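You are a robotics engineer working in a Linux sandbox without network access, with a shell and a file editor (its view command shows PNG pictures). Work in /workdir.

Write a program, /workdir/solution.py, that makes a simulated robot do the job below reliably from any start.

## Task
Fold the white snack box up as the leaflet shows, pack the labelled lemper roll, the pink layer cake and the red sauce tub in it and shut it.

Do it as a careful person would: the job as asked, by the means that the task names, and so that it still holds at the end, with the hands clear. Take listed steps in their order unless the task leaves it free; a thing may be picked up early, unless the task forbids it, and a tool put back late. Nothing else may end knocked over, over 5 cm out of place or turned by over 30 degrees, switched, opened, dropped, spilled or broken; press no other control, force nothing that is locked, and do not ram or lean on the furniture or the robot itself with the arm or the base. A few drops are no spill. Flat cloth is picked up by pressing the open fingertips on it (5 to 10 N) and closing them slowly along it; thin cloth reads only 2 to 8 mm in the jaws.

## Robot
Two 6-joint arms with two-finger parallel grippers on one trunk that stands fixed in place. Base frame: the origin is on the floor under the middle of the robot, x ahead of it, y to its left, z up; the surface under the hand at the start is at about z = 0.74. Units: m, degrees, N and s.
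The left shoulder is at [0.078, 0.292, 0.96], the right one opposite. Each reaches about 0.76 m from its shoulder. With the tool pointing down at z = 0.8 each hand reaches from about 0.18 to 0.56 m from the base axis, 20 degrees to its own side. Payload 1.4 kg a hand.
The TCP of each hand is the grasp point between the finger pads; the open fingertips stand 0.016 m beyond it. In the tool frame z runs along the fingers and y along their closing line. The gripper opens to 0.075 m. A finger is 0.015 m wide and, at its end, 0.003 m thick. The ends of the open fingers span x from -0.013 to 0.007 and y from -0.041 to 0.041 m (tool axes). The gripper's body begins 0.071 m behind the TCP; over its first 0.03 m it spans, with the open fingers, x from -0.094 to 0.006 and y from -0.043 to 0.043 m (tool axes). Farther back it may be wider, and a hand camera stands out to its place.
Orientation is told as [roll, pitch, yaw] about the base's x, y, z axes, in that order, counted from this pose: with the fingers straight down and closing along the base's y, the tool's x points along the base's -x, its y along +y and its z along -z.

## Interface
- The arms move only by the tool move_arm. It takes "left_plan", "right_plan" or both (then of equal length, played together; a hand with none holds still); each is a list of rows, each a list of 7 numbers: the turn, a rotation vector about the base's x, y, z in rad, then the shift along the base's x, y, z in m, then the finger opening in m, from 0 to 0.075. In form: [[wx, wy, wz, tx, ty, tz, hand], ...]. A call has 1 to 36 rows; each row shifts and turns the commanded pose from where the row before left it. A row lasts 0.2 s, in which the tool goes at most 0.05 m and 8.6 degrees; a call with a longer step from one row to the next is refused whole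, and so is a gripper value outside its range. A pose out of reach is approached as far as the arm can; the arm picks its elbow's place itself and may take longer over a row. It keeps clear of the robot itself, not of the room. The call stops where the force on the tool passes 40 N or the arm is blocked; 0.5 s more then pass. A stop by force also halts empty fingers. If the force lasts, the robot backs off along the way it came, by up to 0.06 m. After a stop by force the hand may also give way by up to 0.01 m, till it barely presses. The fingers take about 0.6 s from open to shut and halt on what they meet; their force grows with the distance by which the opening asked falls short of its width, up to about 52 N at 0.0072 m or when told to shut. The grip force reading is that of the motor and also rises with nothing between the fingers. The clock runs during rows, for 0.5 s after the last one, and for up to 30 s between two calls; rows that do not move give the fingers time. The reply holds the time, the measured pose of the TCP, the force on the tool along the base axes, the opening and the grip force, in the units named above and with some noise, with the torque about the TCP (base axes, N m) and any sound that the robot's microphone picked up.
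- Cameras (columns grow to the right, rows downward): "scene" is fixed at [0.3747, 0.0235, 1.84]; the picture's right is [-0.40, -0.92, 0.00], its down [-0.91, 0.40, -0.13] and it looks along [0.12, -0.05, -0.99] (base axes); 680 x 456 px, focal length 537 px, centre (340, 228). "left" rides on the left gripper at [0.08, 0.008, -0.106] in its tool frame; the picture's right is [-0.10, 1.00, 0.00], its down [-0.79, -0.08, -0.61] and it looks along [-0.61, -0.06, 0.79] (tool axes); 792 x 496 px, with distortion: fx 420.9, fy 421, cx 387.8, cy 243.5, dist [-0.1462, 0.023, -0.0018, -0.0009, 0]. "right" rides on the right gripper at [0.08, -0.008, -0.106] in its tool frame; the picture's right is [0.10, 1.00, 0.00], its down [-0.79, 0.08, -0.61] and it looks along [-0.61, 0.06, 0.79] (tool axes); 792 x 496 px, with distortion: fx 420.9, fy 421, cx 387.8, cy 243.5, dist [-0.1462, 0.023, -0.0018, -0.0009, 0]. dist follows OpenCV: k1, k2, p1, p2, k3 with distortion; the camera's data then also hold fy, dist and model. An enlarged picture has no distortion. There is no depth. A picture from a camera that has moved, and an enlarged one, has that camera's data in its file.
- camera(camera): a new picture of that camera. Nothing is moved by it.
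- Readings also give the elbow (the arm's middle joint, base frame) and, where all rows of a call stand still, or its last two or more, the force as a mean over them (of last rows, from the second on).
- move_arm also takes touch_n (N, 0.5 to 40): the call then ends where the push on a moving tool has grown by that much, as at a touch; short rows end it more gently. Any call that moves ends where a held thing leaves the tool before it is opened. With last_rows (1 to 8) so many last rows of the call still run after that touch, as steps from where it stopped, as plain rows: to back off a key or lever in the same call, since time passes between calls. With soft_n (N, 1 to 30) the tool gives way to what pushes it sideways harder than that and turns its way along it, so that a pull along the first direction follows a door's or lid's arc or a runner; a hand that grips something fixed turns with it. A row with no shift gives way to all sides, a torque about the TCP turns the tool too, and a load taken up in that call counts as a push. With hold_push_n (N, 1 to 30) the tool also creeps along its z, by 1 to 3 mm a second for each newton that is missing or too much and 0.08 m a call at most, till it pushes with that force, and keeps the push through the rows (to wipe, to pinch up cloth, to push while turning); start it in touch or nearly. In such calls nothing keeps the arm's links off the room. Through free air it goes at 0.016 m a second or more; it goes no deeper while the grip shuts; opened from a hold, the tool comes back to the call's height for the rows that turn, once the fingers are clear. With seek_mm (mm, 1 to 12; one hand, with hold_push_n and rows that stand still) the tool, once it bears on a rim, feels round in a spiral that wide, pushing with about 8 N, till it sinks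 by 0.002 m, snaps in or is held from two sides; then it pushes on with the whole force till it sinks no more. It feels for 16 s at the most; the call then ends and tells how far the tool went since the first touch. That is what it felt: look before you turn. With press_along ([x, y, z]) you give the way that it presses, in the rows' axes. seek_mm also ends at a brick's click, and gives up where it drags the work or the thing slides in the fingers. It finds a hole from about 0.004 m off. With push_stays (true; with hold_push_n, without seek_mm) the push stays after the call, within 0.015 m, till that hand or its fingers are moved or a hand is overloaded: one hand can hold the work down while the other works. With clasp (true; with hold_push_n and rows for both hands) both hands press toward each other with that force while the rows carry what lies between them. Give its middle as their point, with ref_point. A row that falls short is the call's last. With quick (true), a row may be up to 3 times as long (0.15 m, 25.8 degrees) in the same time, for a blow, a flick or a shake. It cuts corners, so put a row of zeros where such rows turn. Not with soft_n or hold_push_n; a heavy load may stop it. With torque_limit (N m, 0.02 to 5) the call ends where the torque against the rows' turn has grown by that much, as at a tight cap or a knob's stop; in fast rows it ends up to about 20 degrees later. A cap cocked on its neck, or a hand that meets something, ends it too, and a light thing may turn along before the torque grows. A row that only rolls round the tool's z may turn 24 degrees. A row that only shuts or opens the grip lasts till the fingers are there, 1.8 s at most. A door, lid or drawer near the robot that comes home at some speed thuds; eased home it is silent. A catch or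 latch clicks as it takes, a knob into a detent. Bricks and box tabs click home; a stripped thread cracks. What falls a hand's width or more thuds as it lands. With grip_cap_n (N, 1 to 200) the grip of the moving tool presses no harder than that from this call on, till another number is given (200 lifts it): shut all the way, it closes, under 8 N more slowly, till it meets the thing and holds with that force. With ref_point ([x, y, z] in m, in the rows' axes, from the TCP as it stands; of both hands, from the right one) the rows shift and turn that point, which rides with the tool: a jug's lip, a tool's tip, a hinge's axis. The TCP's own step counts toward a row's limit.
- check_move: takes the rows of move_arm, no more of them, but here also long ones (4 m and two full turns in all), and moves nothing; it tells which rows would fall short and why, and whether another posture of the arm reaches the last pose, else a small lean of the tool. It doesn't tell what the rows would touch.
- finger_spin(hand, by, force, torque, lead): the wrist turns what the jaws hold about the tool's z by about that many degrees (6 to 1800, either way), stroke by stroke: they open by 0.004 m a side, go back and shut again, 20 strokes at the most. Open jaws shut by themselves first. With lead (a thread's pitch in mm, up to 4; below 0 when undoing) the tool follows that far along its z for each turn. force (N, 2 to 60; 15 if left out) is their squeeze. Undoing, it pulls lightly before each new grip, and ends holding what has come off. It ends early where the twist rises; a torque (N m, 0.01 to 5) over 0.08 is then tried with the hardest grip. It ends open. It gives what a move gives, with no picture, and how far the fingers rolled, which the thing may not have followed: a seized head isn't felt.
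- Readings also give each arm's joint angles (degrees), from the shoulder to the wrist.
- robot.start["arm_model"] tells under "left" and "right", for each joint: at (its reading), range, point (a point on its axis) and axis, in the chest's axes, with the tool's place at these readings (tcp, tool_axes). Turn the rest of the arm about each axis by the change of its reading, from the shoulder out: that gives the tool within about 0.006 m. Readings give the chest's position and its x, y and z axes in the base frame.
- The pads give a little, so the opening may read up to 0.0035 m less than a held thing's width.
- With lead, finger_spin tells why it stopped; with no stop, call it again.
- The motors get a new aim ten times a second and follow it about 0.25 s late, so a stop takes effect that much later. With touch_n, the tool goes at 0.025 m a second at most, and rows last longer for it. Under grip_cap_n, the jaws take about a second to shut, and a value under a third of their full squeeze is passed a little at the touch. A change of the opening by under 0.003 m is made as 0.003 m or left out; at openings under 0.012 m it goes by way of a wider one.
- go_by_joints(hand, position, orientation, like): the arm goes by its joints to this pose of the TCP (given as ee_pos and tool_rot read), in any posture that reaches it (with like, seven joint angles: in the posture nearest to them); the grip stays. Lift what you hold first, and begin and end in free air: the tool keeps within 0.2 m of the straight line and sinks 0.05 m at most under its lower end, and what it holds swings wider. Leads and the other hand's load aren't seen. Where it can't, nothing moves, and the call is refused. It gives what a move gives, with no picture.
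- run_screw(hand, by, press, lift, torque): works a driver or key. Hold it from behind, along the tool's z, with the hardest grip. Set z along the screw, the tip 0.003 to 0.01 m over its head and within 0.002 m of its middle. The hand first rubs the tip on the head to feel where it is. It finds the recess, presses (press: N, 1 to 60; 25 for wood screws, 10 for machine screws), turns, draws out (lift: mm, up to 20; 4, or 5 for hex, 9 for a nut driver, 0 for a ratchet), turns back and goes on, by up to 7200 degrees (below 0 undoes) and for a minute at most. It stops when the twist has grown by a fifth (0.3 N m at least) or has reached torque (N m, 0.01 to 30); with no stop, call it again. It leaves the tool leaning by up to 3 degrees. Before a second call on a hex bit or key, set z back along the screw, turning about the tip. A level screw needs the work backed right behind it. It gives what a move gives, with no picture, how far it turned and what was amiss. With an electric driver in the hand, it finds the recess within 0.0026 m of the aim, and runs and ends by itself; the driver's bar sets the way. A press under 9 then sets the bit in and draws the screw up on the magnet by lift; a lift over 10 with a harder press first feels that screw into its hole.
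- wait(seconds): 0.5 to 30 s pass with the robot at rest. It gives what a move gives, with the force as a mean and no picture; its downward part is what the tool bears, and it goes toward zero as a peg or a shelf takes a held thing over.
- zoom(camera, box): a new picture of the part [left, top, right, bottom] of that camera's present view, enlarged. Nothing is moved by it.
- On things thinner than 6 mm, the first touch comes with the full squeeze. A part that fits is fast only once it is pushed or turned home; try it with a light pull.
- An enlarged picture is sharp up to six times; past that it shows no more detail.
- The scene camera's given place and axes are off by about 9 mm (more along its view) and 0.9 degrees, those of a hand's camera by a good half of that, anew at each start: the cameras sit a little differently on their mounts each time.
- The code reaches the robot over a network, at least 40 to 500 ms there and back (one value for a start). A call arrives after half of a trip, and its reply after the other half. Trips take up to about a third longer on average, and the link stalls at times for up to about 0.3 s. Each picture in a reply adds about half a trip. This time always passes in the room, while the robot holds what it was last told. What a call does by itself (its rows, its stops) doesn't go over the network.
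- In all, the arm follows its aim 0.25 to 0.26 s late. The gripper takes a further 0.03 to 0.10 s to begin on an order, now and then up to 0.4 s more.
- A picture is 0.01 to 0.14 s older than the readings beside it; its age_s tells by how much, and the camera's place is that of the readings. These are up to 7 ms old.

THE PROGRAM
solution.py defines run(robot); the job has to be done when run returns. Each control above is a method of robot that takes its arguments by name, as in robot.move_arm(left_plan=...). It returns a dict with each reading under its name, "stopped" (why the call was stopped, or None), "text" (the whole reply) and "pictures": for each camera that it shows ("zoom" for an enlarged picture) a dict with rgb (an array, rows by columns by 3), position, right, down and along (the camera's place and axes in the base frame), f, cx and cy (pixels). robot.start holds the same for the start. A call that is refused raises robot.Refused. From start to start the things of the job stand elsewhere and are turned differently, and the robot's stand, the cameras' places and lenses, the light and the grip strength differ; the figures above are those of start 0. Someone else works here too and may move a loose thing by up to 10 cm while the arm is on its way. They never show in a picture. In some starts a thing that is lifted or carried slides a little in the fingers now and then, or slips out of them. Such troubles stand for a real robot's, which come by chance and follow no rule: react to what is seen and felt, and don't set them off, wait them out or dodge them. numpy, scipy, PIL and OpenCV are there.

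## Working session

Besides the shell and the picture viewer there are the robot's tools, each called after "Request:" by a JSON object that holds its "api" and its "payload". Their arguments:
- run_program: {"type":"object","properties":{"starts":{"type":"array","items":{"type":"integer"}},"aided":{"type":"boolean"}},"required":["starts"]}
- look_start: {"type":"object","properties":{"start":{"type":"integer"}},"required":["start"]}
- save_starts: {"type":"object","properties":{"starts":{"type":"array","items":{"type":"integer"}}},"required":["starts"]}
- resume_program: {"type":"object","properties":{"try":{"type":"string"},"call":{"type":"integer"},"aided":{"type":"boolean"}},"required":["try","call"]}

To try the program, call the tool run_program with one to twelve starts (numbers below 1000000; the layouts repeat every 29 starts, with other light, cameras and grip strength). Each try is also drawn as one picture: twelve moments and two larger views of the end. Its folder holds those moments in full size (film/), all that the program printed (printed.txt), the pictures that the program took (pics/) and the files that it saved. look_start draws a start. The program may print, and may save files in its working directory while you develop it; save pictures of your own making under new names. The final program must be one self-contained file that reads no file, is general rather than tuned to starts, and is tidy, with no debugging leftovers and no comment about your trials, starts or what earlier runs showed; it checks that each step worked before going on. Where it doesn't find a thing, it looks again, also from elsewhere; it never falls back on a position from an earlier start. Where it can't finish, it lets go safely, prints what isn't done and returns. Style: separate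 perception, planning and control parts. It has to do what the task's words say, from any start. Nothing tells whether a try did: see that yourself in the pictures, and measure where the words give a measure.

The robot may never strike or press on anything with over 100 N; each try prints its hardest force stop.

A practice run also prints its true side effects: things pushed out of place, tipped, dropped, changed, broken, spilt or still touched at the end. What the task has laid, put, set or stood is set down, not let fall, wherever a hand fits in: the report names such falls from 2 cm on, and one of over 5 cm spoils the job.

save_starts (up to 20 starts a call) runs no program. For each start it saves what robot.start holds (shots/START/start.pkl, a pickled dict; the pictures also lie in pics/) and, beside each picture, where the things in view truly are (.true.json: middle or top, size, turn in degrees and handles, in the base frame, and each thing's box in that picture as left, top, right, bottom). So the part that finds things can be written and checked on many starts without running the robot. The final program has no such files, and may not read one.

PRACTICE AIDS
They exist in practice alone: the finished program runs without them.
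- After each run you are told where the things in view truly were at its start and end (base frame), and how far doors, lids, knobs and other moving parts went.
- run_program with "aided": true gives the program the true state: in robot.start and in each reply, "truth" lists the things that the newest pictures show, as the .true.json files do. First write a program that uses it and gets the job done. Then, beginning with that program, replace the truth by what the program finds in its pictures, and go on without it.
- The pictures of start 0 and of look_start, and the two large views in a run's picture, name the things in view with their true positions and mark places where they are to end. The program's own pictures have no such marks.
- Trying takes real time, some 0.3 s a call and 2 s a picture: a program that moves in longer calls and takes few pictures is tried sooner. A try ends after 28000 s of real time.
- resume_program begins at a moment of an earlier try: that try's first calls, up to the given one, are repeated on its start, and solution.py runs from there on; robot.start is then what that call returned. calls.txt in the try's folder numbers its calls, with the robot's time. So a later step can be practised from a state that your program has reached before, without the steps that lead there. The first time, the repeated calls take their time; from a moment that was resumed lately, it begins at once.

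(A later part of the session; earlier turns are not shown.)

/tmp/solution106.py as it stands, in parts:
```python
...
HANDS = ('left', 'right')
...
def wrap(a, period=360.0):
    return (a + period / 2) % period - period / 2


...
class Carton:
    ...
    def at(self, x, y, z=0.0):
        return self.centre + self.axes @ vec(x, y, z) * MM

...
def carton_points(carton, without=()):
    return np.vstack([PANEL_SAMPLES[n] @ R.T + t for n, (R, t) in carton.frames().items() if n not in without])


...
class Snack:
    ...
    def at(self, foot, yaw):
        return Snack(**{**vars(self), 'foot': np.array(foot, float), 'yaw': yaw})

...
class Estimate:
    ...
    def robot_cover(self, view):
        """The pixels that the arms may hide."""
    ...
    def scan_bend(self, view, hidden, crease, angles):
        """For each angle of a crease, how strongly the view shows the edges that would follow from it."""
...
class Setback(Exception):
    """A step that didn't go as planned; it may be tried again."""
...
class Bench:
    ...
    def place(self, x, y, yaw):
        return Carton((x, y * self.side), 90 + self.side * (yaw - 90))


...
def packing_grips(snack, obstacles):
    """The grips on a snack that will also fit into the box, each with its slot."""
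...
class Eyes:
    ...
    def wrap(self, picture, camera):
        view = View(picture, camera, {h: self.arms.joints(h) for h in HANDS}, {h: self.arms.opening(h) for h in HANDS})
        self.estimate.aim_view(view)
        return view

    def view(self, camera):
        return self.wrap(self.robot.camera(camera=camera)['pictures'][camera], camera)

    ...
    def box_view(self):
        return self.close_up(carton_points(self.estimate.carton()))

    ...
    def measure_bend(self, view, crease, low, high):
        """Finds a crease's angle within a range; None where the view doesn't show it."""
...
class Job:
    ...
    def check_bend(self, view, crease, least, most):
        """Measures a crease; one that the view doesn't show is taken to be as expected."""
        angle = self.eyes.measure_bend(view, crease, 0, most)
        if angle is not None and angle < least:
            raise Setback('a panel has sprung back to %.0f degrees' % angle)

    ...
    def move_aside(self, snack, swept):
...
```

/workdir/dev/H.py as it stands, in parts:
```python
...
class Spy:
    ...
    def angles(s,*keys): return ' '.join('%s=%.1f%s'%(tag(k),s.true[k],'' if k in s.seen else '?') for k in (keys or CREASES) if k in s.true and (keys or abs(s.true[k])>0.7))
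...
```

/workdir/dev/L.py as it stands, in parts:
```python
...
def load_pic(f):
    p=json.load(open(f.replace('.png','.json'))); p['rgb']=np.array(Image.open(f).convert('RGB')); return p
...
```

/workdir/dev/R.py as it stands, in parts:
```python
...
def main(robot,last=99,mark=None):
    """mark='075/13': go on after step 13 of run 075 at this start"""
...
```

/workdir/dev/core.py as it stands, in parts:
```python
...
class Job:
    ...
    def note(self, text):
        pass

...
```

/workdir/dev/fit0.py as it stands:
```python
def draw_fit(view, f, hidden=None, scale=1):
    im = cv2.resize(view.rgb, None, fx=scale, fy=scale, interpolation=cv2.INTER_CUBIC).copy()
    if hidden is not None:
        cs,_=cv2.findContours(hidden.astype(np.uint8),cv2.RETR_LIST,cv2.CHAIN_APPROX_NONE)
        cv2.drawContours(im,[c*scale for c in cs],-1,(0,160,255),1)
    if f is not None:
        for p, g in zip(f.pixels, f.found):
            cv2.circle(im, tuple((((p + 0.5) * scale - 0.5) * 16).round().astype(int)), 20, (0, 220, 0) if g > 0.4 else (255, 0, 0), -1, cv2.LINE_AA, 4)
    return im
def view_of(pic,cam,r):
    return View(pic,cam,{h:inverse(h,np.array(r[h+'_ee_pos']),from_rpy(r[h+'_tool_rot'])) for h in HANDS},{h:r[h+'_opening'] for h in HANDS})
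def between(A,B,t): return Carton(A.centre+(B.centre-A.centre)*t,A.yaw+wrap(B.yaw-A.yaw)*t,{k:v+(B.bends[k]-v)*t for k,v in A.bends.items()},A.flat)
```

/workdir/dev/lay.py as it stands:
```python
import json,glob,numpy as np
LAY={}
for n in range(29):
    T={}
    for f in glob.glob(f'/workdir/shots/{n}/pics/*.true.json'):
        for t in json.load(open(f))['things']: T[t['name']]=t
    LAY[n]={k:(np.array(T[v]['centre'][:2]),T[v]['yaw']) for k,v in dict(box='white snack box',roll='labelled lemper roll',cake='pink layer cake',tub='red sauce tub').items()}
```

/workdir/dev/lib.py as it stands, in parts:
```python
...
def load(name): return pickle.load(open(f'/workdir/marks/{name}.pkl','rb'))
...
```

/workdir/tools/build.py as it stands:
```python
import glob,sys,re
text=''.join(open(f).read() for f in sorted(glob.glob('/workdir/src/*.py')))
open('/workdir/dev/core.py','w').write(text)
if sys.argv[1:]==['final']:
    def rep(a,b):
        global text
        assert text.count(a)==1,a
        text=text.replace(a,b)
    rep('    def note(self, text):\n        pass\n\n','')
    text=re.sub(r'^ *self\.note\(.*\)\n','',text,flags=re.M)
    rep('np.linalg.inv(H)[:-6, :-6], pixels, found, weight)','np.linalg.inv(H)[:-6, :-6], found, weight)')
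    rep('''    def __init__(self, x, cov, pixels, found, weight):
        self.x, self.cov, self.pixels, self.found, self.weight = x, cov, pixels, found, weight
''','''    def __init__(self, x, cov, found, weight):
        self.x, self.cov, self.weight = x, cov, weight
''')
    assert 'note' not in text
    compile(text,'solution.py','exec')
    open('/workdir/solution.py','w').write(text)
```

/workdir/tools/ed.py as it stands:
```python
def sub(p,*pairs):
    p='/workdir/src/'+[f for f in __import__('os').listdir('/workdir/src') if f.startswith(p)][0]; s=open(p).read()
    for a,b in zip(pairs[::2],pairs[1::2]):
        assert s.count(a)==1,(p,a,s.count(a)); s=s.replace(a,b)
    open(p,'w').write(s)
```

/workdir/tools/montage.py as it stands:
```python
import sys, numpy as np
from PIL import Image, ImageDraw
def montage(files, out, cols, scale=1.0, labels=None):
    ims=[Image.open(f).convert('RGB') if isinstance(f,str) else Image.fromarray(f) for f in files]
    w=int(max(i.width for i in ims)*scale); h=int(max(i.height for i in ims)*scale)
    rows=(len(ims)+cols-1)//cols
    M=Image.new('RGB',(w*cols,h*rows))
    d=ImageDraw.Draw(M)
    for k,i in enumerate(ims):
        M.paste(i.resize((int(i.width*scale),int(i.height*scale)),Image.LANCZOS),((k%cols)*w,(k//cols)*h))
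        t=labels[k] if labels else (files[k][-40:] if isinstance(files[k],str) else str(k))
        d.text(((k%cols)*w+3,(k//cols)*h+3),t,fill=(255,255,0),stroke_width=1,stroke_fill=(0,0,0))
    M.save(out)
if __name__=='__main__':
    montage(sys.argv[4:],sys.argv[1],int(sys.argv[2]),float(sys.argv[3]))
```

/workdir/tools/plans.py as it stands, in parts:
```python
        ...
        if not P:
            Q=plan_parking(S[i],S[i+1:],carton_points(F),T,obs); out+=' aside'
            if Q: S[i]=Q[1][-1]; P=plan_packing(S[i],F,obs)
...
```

View /workdir/runs/106_start200/film.png

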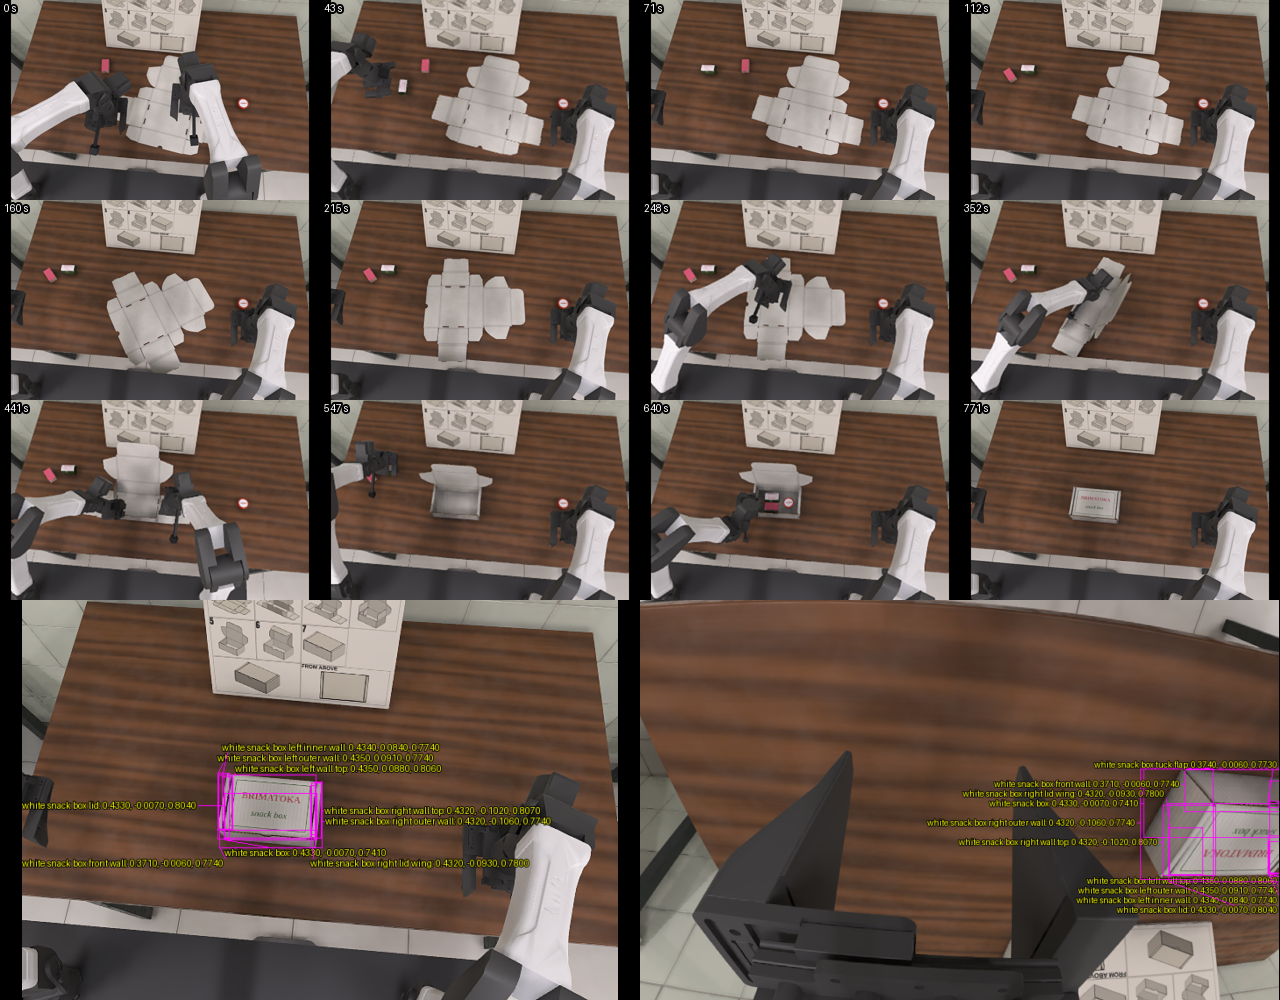

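```bash
cd /workdir && sed -n 70,100p runs/106_start200/calls.txt | awk '{printf "%s:%s:%s ", $1,$2,substr($4,1,2)}'; rm -f view/a.png; d=runs/106_start200/pics; python3 tools/montage.py view/a.png 4 0.5 $d/092_scene.png $d/093_zoom.png $d/098_zoom.png $d/105_scene.png $d/106_zoom.png $d/109_zoom.png $d/119_scene.png $d/132_zoom.png
```

```text
70:104.3:mo 71:109.1:mo 72:110.0:go 73:110.1:zo 74:110.6:ca 75:111.0:zo 76:111.2:zo 77:111.7:ca 78:112.1:zo 79:117.1:mo 80:120.8:mo 81:121.6:go 82:121.8:zo 83:128.9:mo 84:130.4:mo 85:134.3:mo 86:136.8:mo 87:137.0:ca 88:137.4:zo 89:141.5:mo 90:143.8:mo 91:144.0:zo 92:145.8:mo 93:148.7:mo 94:152.1:mo 95:152.9:go 96:155.7:mo 97:157.8:mo 98:158.7:go 99:158.8:ca 100:159.2:zo 
```

View /workdir/view/a.png

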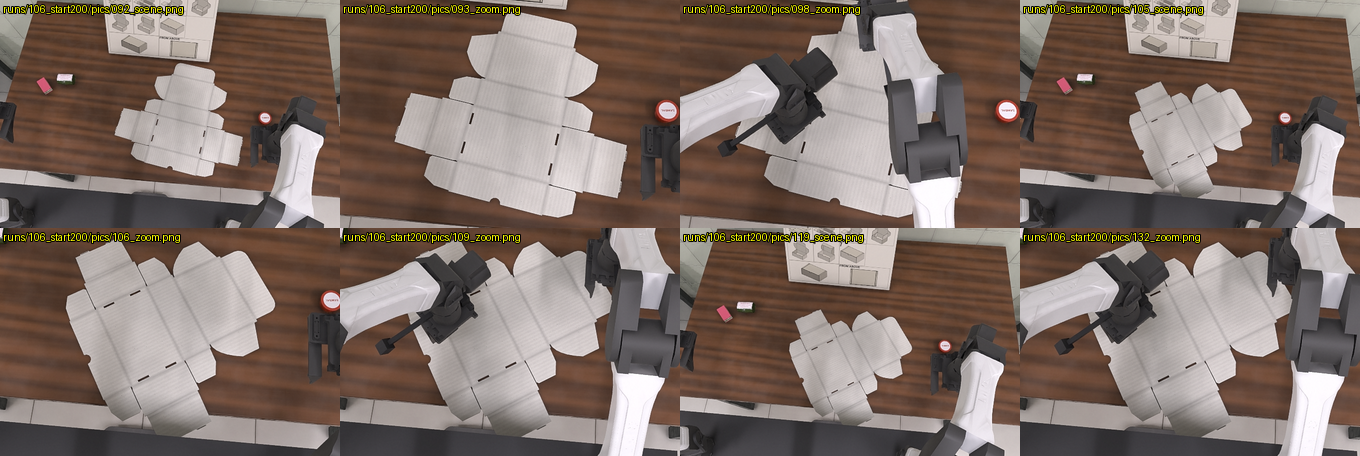

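```bash
cd /workdir && grep -n "measured ('back ear\|measured back\|measured b" runs/105_start*/log.txt runs/104_start*/log.txt | sed 's/.*start\([0-9]*\).log.txt.[0-9]*:/\1 /' | sed 's/\[[^]]*\]//g' | cut -c1-60 | awk '{a[$1]=a[$1]" | "$4" "$5" "$6" "$7" "$8} END{for(k in a) print k,a[k]}' | sed 's/true//g' | cut -c1-200; grep -n -B3 -A1 "sprung" runs/105_start97/log.txt | cut -c1-200
```

```text
20  | back 67.1  back=67.1? box | be- None  be-=88.5 l(-90,4,77)F(-2,-2,2 | be+ 99.9  be+=89.0 l(-51,-61,34)F(-0,-0
37  | back 67.5  back=66.9? box | be+ 78.0  be+=88.0 l(-63,-61,14)F(-0,-0 | be- None  be-=84.0 l(-91,6,79)F(-1,-1,1
42  | back 66.9  back=67.1? box | be- None  be-=86.8 l(-91,5,79)F(-1,-1,1 | be+ None  be+=85.3 l(-51,-62,38)F(1,1,-
97  | back 67.5  back=67.4? box | be- None  be-=85.7 l(-92,7,78)F(-2,-2,3 | be+ 44.3  be+=84.1 l(-54,-61,34)F(0,-0, | be+ 43.0  be+=89.4 l(-54,-61,34)F(0,-0, | be+ 103.  be+=93.0 l(-53,-60,33)F(-0,-1
113  | back 67.4  back=67.3? box | be- 87.4  be-=87.4 l(-90,5,77)F(-2,-2, | be+ 86.0  be+=86.2 l(-51,-61,34)F(-0,-
114  | back 67.0  back=67.0? box | be- 87.7  be-=87.7 l(-91,7,79)F(-2,-2, | be+ 91.4  be+=87.8 l(-52,-62,36)F(0,0,
169  | back 67.5  back=67.4? box | be+ 87.5  be+=87.9 l(-66,-60,13)F(0,-0 | be- 84.1  be-=84.6 l(-91,6,79)F(-2,-2,
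177  | back 67.1  back=66.9? box | be- 88.2  be-=87.8 l(-91,6,80)F(-1,-1, | be+ 84.7  be+=84.9 l(-49,-61,37)F(-0,0
178  | back 67.2  back=67.3? box | be- 88.5  be-=88.6 l(-90,9,79)F(-2,-2, | be+ 93.2  be+=82.5 l(-51,-61,38)F(1,0,
179  | back 67.2  back=67.1? box | be+ 92.5  be+=90.3 l(-65,-61,12)F(-0,- | be- 82.9  be-=83.1 l(-91,5,78)F(-2,-2,
185  | back 67.4  back=67.3? box | be- 87.1  be-=86.8 l(-91,3,78)F(-1,-1, | be+ 94.9  be+=82.5 l(-52,-61,37)F(1,0,
191  | back 66.6  back=66.7? box | be- 87.3  be-=87.7 l(-90,7,78)F(-3,-3, | be+ 88.6  be+=84.9 l(-51,-61,36)F(0,0,
81-#221 back ear l(-54,-61,34)F(0,-0,-8)o2 r(92,6,78)F(2,-2,2)o0 box d(-13,-7,2) | back=58.0? be+=84.1
82-[60s 0.85 w191]#222 measured be+ 44.3 true be+=84.1 l(-54,-61,34)F(0,-0,-8)o2 r(92,5,78)F(2,-2,2)o0 box d(-13,-8,2) | 
83-!! check_bend:2043 < fold_ear:2371 < <lambda>:2519
84:#222 setback: a panel has sprung back to 44 degrees l(-54,-61,34)F(0,-0,-8)o2 r(92,5,78)F(2,-2,2)o0 box d(-13,-8,2) | 
85:Trying again, for a panel has sprung back to 44 degrees.
86-[61s 0.85 w262]#225 looked l(-54,-61,34)F(0,-0,-8)o2 box d(-12,-8,2) | back=59.1
--
88-#228 back ear l(-54,-61,34)F(0,-0,-8)o2 r(93,4,77)F(1,-1,1)o0 box d(-12,-7,2) | front=88.1 be+=89.4
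89-[62s 0.84 w188]#229 measured be+ 43.0 true be+=89.4 l(-54,-61,34)F(0,-0,-8)o2 r(93,3,77)F(1,-1,1)o0 box d(-12,-8,2) | 
90-!! check_bend:2043 < fold_ear:2371 < <lambda>:2519
91:#229 setback: a panel has sprung back to 43 degrees l(-54,-61,34)F(0,-0,-8)o2 r(93,3,77)F(1,-1,1)o0 box d(-12,-8,2) | 
92:Trying again, for a panel has sprung back to 43 degrees.
93-[63s 0.82 w276]#234 looked box d(-12,-8,1) | front=68.8? back=62.6? fe-=90.1
```

```bash
cd /workdir && cat dev/L.py | head -40; ls runs/105_start97/*.pkl | tr '\n' ' '; ls runs/105_start97/pics | grep png | tr '\n' ' ' | sed 's/.png//g' | cut -c 1300-2200
```

```text
"""offline: everything in src plus helpers"""
import glob,json,pickle,sys,time,subprocess
from PIL import Image
subprocess.run([sys.executable,'/workdir/tools/build.py'])
from core import *
exec(open('/workdir/dev/fit0.py').read())
sys.path.insert(0,'/workdir/tools')
from montage import montage
np.set_printoptions(precision=3,suppress=True,linewidth=200)
def load_pic(f):
    p=json.load(open(f.replace('.png','.json'))); p['rgb']=np.array(Image.open(f).convert('RGB')); return p
def sketch(carton,aims,looks=((0,0,-1),(1,0,0),(0,1,0)),centre=None,scale=700,size=(440,400),extra=()):
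    """orthographic views; looks are in the carton's frame"""
    ims=[]; c=carton.at(0,0,90) if centre is None else centre
    shapes=[(np.column_stack([PANELS[n].hull,np.full(len(PANELS[n].hull),1.5)])*MM@R.T+t,(235,225,180)) for n,(R,t) in carton.frames().items()]
    for h,a in aims.items():
        if a.joints(h) is not None: shapes+=[(p,(120,160,255) if h=='left' else (255,140,120)) for p in robot_pieces(h,a.joints(h),a.opening)]
    shapes+=[(p,(100,220,100)) for p in extra]
    for d in looks:
        d=carton.axes@unit(d); r=carton.axes[:,0] if abs(d[2])>0.95 else unit(np.cross(d,Z)); dn=np.cross(d,r); im=np.full((size[1],size[0],3),255,np.uint8)
        for pts,col in sorted(shapes,key=lambda s:-(s[0].mean(0)@d)):
            hull=cv2.convexHull((np.column_stack([(pts-c)@r,(pts-c)@dn])*scale+np.array(size)/2).round().astype(np.int32))
            o=im.copy(); cv2.fillConvexPoly(o,hull,col); im=cv2.addWeighted(o,0.55,im,0.45,0); cv2.polylines(im,[hull],True,(40,40,40),1,cv2.LINE_AA)
        ims.append(im)
    return ims
def pcs(h,a,cmd=False):
    q=a.joints(h)
    if q is None: return None
    if cmd: q=q+a.torques(h,q)*(1/JOINT_STIFFNESS+JOINT_GIVE)
    return robot_pieces(h,q,a.opening)
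def cgap(h,a,C,without=(),fingers=True):
    p=pcs(h,a)
    return -99 if p is None else gap(p if fingers else p[2:],carton_points(C,without))*1e3
def tgap(h,a):
    p=pcs(h,a)
    return -99 if p is None else (np.vstack(p[2:])[:,2].min()-TABLE)*1e3
def agap(l,r,cmd=False):
    a,b=pcs('left',l,cmd),pcs('right',r,cmd)
    return -99 if a is None or b is None else gap(a,piece_points(b),0.12)*1e3
def xmin(h,a,cmd=True):
runs/105_start97/0.pkl runs/105_start97/1.pkl runs/105_start97/10.pkl runs/105_start97/11.pkl runs/105_start97/12.pkl runs/105_start97/13.pkl runs/105_start97/14.pkl runs/105_start97/15.pkl runs/105_start97/16.pkl runs/105_start97/17.pkl runs/105_start97/2.pkl runs/105_start97/3.pkl runs/105_start97/4.pkl runs/105_start97/5.pkl runs/105_start97/6.pkl runs/105_start97/7.pkl runs/105_start97/8.pkl runs/105_start97/9.pkl 91_right 393_right 397_right 399_right 400_zoom 402_right 403_zoom 408_zoom 409_zoom 410_zoom 411_zoom 412_zoom 415_left 416_right 419_zoom 420_zoom 421_zoom 422_zoom 423_left 424_right 425_zoom 426_zoom 428_zoom 432_zoom 440_zoom 451_zoom 456_zoom 458_left 472_zoom 474_left 476_scene 
```

```bash
cd /workdir && cat > /tmp/ev.py <<'E'
import sys; sys.path.insert(0,'/workdir/dev')
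from L import *
ims=[]
for d in sorted(glob.glob('/workdir/runs/105_start*')):
    calls=[l.split()[3] for l in open(d+'/calls.txt')]
    zs=sorted(glob.glob(d+'/pics/*_zoom.png'))
    for step,sign in ((3,1),(5,-1)):
        m=pickle.load(open(d+'/%d.pkl'%step,'rb')); J=m['J']; side=-J.bench.side*sign
        v=J.eyes.wrap(load_pic(zs[calls[:m['n']].count('zoom')-1]),'scene'); hid=J.estimate.robot_cover(v); A=np.arange(0,126,1.)
        out=''
        for s in ([side,-side] if step==3 else [side]):
            e=J.estimate.scan_bend(v,hid,('back ear',s),A)
            out+=' %s: low %.1f@%d high %.1f@%d'%('folded' if s==side else 'FLAT',e[:60].max(),e[:60].argmax(),e[60:].max(),60+e[60:].argmax())
        print(d.split('start')[1],step,out)
        if d.endswith('97'): ims.append(v.rgb)
montage(ims,'/workdir/view/a.png',2,0.8)
E
rm -f view/a.png; python3 /tmp/ev.py
```

```text
113 3  folded: low 1.6@1 high 13.3@87 FLAT: low 13.1@0 high 0.0@89
113 5  folded: low 0.9@0 high 12.8@86
114 3  folded: low -0.7@2 high 14.5@87 FLAT: low 15.3@0 high 1.1@90
114 5  folded: low 0.1@59 high 12.3@92
169 3  folded: low 0.3@2 high 7.6@87 FLAT: low 8.4@0 high 0.0@60
169 5  folded: low -0.1@1 high 7.2@83
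177 3  folded: low -0.1@9 high 8.1@87 FLAT: low 0.0@0 high 0.0@60
177 5  folded: low -1.1@0 high 9.9@86
178 3  folded: low 0.4@6 high 9.6@88 FLAT: low 11.0@0 high 0.0@60
178 5  folded: low -0.3@57 high 7.1@80
179 3  folded: low 0.3@58 high 10.3@94 FLAT: low 6.3@0 high 2.7@104
179 5  folded: low -2.9@58 high 13.9@84
185 3  folded: low 0.3@1 high 13.7@87 FLAT: low 12.8@0 high 0.4@95
185 5  folded: low -1.3@55 high 10.8@80
191 3  folded: low -1.5@2 high 12.6@87 FLAT: low 11.4@0 high 3.4@86
191 5  folded: low 1.1@59 high 5.1@90
20 3  folded: low 0.0@0 high 0.0@60 FLAT: low 12.0@1 high 0.3@67
20 5  folded: low 2.4@37 high 3.7@91
37 3  folded: low 1.7@55 high 2.4@67 FLAT: low 0.0@0 high 0.0@60
37 5  folded: low 0.0@0 high 0.0@60
42 3  folded: low 0.0@0 high 0.0@60 FLAT: low 14.1@0 high 1.3@63
42 5  folded: low 1.4@54 high 1.9@103
97 3  folded: low 0.0@0 high 0.0@60 FLAT: low 13.5@0 high 0.6@69
97 5  folded: low 3.0@43 high 2.7@103
```

View /workdir/view/a.png

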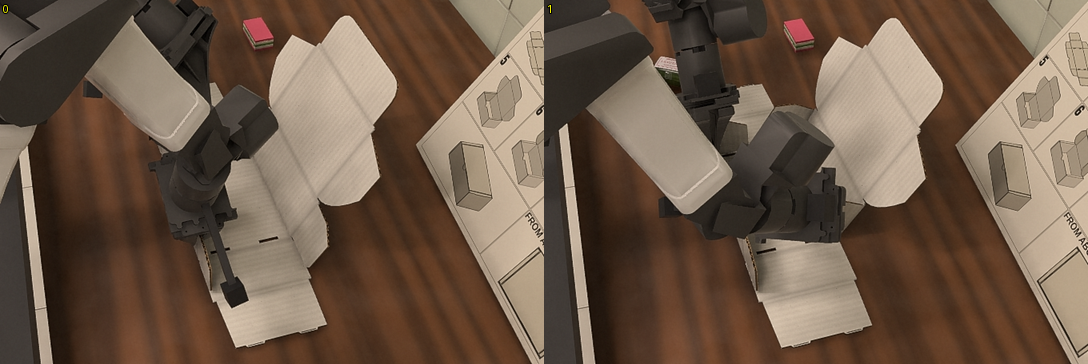

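```bash
cd /workdir && python3 - <<'E'
import sys; sys.path.insert(0,'/workdir/tools')
from ed import sub
sub('f','if evidence.max() < 2:','if evidence.max() < 4.5:')
sub('g','''    def check_bend(self, view, crease, least, most):
        """Measures a crease; one that the view doesn't show is taken to be as expected."""
        angle = self.eyes.measure_bend(view, crease, 0, most)
        self.note('measured %s %s' % (crease, angle))
        if angle is not None and angle < least:
            raise Setback('a panel has sprung back to %.0f degrees' % angle)
''','''    def check_bend(self, crease, least, most, cameras):
        """Measures a crease with the first of the cameras that shows it."""
        for camera in cameras:
            angle = self.eyes.measure_bend(self.eyes.box_view() if camera == 'scene' else self.eyes.view(camera), crease, 0, most)
            self.note('measured %s %s' % (crease, angle))
            if angle is not None:
                if angle < least:
                    raise Setback('a panel has sprung back to %.0f degrees' % angle)
                return
''')
sub('g',"self.check_bend(self.eyes.box_view(), 'back', 40, 90)","self.check_bend('back', 40, 90, ('scene',) + HANDS)")
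sub('g',"self.check_bend(self.eyes.view(hand) if ear == 'front ear' else self.eyes.box_view(), (ear, side), 60, 125)",
 "self.check_bend((ear, side), 60, 125, (hand, 'scene') if ear == 'front ear' else ('scene', hand))")
sub('d','''def plan_packing(''','''def surely_packable(snack, obstacles):
    """Whether there is a grip for packing a snack even if it comes to stand a little off its place."""
    return all(any(packing_grips(snack.at(snack.foot + shift * X, snack.yaw + twist), obstacles))
               for shift, twist in ((-0.008, 4), (-0.008, -4), (0.008, 0)))


def plan_packing(''')
sub('d',"and next(packing_grips(parked, obstacles), None):","and surely_packable(parked, obstacles):")
sub('g',"self.move_aside(snack, carton_points(self.carton))","self.move_aside(snack, np.vstack([carton_points(self.carton) + shift * Y for shift in (-0.04, 0, 0.04)]))")
E
sed -i 's/Q=plan_parking(S\[i\],S\[i+1:\],carton_points(F),T,obs)/Q=plan_parking(S[i],S[i+1:],np.vstack([carton_points(F)+d*Y for d in (-.04,0,.04)]),T,obs)/' tools/plans.py
python3 tools/build.py; (SEED=0 python3 tools/plans.py > /tmp/p0.txt 2>&1 &) ; sleep 3; SEED=2 timeout 560 python3 tools/plans.py > /tmp/p2.txt 2>&1; cut -c1-190 /tmp/p0.txt; grep -c . /tmp/p2.txt; grep "NONE\|aside\|FAIL" /tmp/p2.txt | cut -c1-200
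```

```text
0 side 1 back 0 | 0:l h90 l0 t0 z12 crowd0 | 1:l h90 l15 t0 z12 crowd0 | 2:r h120 l15 t0 z12 crowd0 | slide 4/4 | pack l38 l21 r31 1/0/0s
1 side -1 back 0 | 0:l h270 l15 t0 z12 crowd0 | 1:l h270 l15 t0 z12 crowd0 | 2:r h30 l15 t0 z12 crowd0 | slide 7/9 3/3 | pack l38 l21 r31 1/1/1s
2 side 1 back 0 | 0:l h90 l28 t-6 z12 crowd0 | 1:l h270 l15 t0 z12 crowd0 | slide 14/14 | pack l38 l21 r31 1/1/1s
3 side 1 back 0 | 0:l h90 l15 t0 z12 crowd0 | 1:r h195 l49 t0 z30 crowd0 | slide 13/13 3/3 | pack l38 r21 r31 2/2/0s
4 side 1 back 0 | 0:l h90 l15 t0 z12 crowd0 | 1:l h0 l28 t0 z12 crowd0 | slide 8/8 | pack l38 l21 r31 1/1/1s
5 side -1 back 0 | 0:l h90 l-30 t0 z45 crowd0 | 1:l h90 l-30 t0 z45 crowd0 | slide 10/10 | pack l38 l21 r31 2/1/0s
6 side -1 back 0 | 0:l h90 l15 t0 z12 crowd0 | 1:l h270 l15 t0 z12 crowd0 | slide 11/11 | pack l38 l21 r31 1/1/1s
7 side 1 back 0 | 0:l h90 l15 t0 z12 crowd0 | 1:l h90 l28 t0 z12 crowd0 | slide 14/14 | pack l38 l21 r31 11/1/1s
8 side -1 back 0 | 0:l h90 l15 t0 z12 crowd0 | 1:l h90 l15 t0 z30 crowd0 | slide 10/16 7/7 | pack l38 l21 r31 1/2/1s
9 side 1 back 0 | 0:l h90 l28 t0 z12 crowd0 | 1:l h270 l15 t0 z12 crowd0 | slide 16/16 | pack l38 l21 r31 1/1/1s
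10 side 1 back 0 | 0:l h270 l-30 t0 z12 crowd0 | 1:l h90 l15 t0 z12 crowd0 | 2:r h120 l15 t0 z12 crowd0 | slide 7/11 5/5 | pack l38 l21 r31 1/2/1s
11 side 1 back 0 | 0:l h258 l46 t-12 z12 crowd0 | 1:l h90 l15 t0 z12 crowd0 | slide 13/16 4/4 | pack l38 l21 r31 1/2/0s
12 side -1 back 0 | 0:l h270 l15 t0 z12 crowd0 | 1:l h90 l28 t0 z12 crowd0 | slide 10/10 | pack l38 l21 r31 1/1/0s
13 side 1 back 5 | 0:l h270 l28 t0 z12 crowd0 | 1:l h270 l15 t0 z12 crowd0 | slide 11/11 2/2 | pack l38 l21 r31 1/1/0s
14 side 1 back 0 | 0:l h90 l0 t0 z12 crowd0 | 1:l h270 l15 t0 z30 crowd0 | 2:r h0 l15 t0 z12 crowd0 | slide 8/8 | pack l38 l21 r31 1/1/1s
15 side -1 back 0 | 0:l h270 l15 t0 z12 crowd0 | 1:l h90 l15 t0 z12 crowd0 | slide 7/13 7/7 | pack l38 l21 r31 1/2/1s
16 side -1 back 0 | 0:l h90 l15 t0 z12 crowd0 | 1:l h270 l15 t0 z12 crowd0 | 2:r h0 l15 t0 z12 crowd0 | slide 7/7 | pack l38 l21 r31 1/1/1s
17 side 1 back 0 | 0:l h180 l46 t0 z12 crowd0 | 1:l h90 l15 t0 z12 crowd0 | slide 13/13 | pack l38 l21 r31 1/1/0s
18 side -1 back 0 | 0:l h78 l46 t-6 z12 crowd0 | 1:l h90 l15 t0 z30 crowd0 | slide 7/13 7/7 | pack l38 l21 r31 8/2/0s
19 side 1 back 0 | 0:l h270 l15 t0 z12 crowd0 | 1:l h270 l15 t0 z12 crowd0 | 2:r h60 l15 t0 z12 crowd0 | slide 8/8 | pack l38 l21 r31 1/1/1s
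20 side 1 back 0 | 0:l h90 l15 t0 z12 crowd0 | 1:l h270 l15 t0 z12 crowd0 | slide 13/13 | pack l38 l21 r31 1/1/0s
21 side -1 back 0 | 0:l h270 l15 t0 z12 crowd0 | 1:l h270 l15 t0 z12 crowd0 | slide 8/14 7/7 | pack l38 l21 r31 1/2/0s
22 side -1 back 0 | 0:l h90 l15 t0 z12 crowd2 | 1:l h90 l15 t0 z12 crowd0 | slide 11/11 | pack l38 l21 r31 2/1/0s
23 side -1 back 0 | 0:l h90 l15 t0 z12 crowd0 | 1:l h90 l28 t0 z12 crowd0 | 2:r h0 l15 t0 z12 crowd0 | slide 8/16 9/9 | pack l38 l21 r31 1/2/1s
29
12 side -1 back 0 | 0:l h270 l15 t0 z12 crowd0 | 1:NONE at [ 0.208 -0.002] 73 grips 0 | slide 10/10 | pack l38 aside NONE r31 2/1/1s
24 side -1 back 0 | 0:l h270 l15 t0 z12 crowd0 | 1:NONE at [ 0.714 -0.002] -47 grips 0 | 2:r h60 l15 t0 z30 crowd0 | slide 8/14 7/7 | pack l38 aside NONE r31 1/2/1s
```

```bash
cd /workdir && tail -5 /tmp/p0.txt | cut -c1-170; cp src/d_plan.py /tmp/d_new.py; cp /tmp/src105/d_plan.py src/d_plan.py; timeout 500 python3 tools/plans.py > /tmp/p0old.txt 2>&1; cp /tmp/d_new.py src/d_plan.py; python3 tools/build.py; diff <(sed 's/ [0-9]*\/[0-9]*\/[0-9]*s$//' /tmp/p0old.txt) <(sed 's/ [0-9]*\/[0-9]*\/[0-9]*s$//' /tmp/p0.txt) | grep '^[<>]' | cut -c1-170; grep "^7 \|^18 " /tmp/p0old.txt
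```

```text
24 side -1 back 0 | 0:l h270 l15 t0 z12 crowd0 | 1:l h282 l49 t0 z12 crowd0 | slide 8/14 7/7 | pack l38 l21 r31 1/2/0s
25 side 1 back 0 | 0:l h270 l15 t0 z12 crowd0 | 2:r h0 l15 t0 z12 crowd0 | slide 4/4 | pack l38 l21 r31 1/0/0s
26 side 1 back 0 | 0:l h90 l15 t0 z12 crowd0 | 1:l h90 l28 t6 z12 crowd0 | slide 13/15 3/3 | pack l38 l21 r31 1/2/1s
27 side 1 back 0 | 0:l h270 l15 t0 z12 crowd0 | 1:l h90 l15 t0 z12 crowd0 | slide 10/10 | pack l38 l21 r31 1/1/1s
28 side 1 back 0 | 0:l h90 l15 t0 z12 crowd0 | 1:l h90 l15 t0 z12 crowd0 | 2:r h0 l15 t0 z12 crowd0 | slide | pack l38 l21 r31 1/0/1s
< 22 side -1 back 0 | 0:l h90 l15 t0 z12 crowd0 | 1:l h90 l15 t0 z12 crowd0 | slide 11/11 | pack l38 l21 r31
> 22 side -1 back 0 | 0:l h90 l15 t0 z12 crowd2 | 1:l h90 l15 t0 z12 crowd0 | slide 11/11 | pack l38 l21 r31
7 side 1 back 0 | 0:l h90 l15 t0 z12 crowd0 | 1:l h90 l28 t0 z12 crowd0 | slide 14/14 | pack l38 l21 r31 6/1/0s
18 side -1 back 0 | 0:l h78 l46 t-6 z12 crowd0 | 1:l h90 l15 t0 z30 crowd0 | slide 7/13 7/7 | pack l38 l21 r31 5/2/0s
```

```bash
cd /workdir && cat > solution.py <<'E'
import sys,os; sys.path.insert(0,'/workdir/dev')
from R import *
cb=Job.check_bend
def check_bend(self,crease,least,most,cameras):
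    for c in ('scene',)+HANDS:
        v=self.eyes.box_view() if c=='scene' else self.eyes.view(c)
        e=self.estimate.scan_bend(v,self.estimate.robot_cover(v),crease,np.arange(0,most+1,1.))
        print('EV',crease,c,'low %.1f@%d high %.1f@%d'%(e[:least].max(),e[:least].argmax(),e[least:].max(),least+e[least:].argmax()),self.arms.robot.angles(crease))
    return cb(self,crease,least,most,cameras)
Job.check_bend=check_bend
def run(robot): main(robot,last=6)
E
```

```text
(no output)
```

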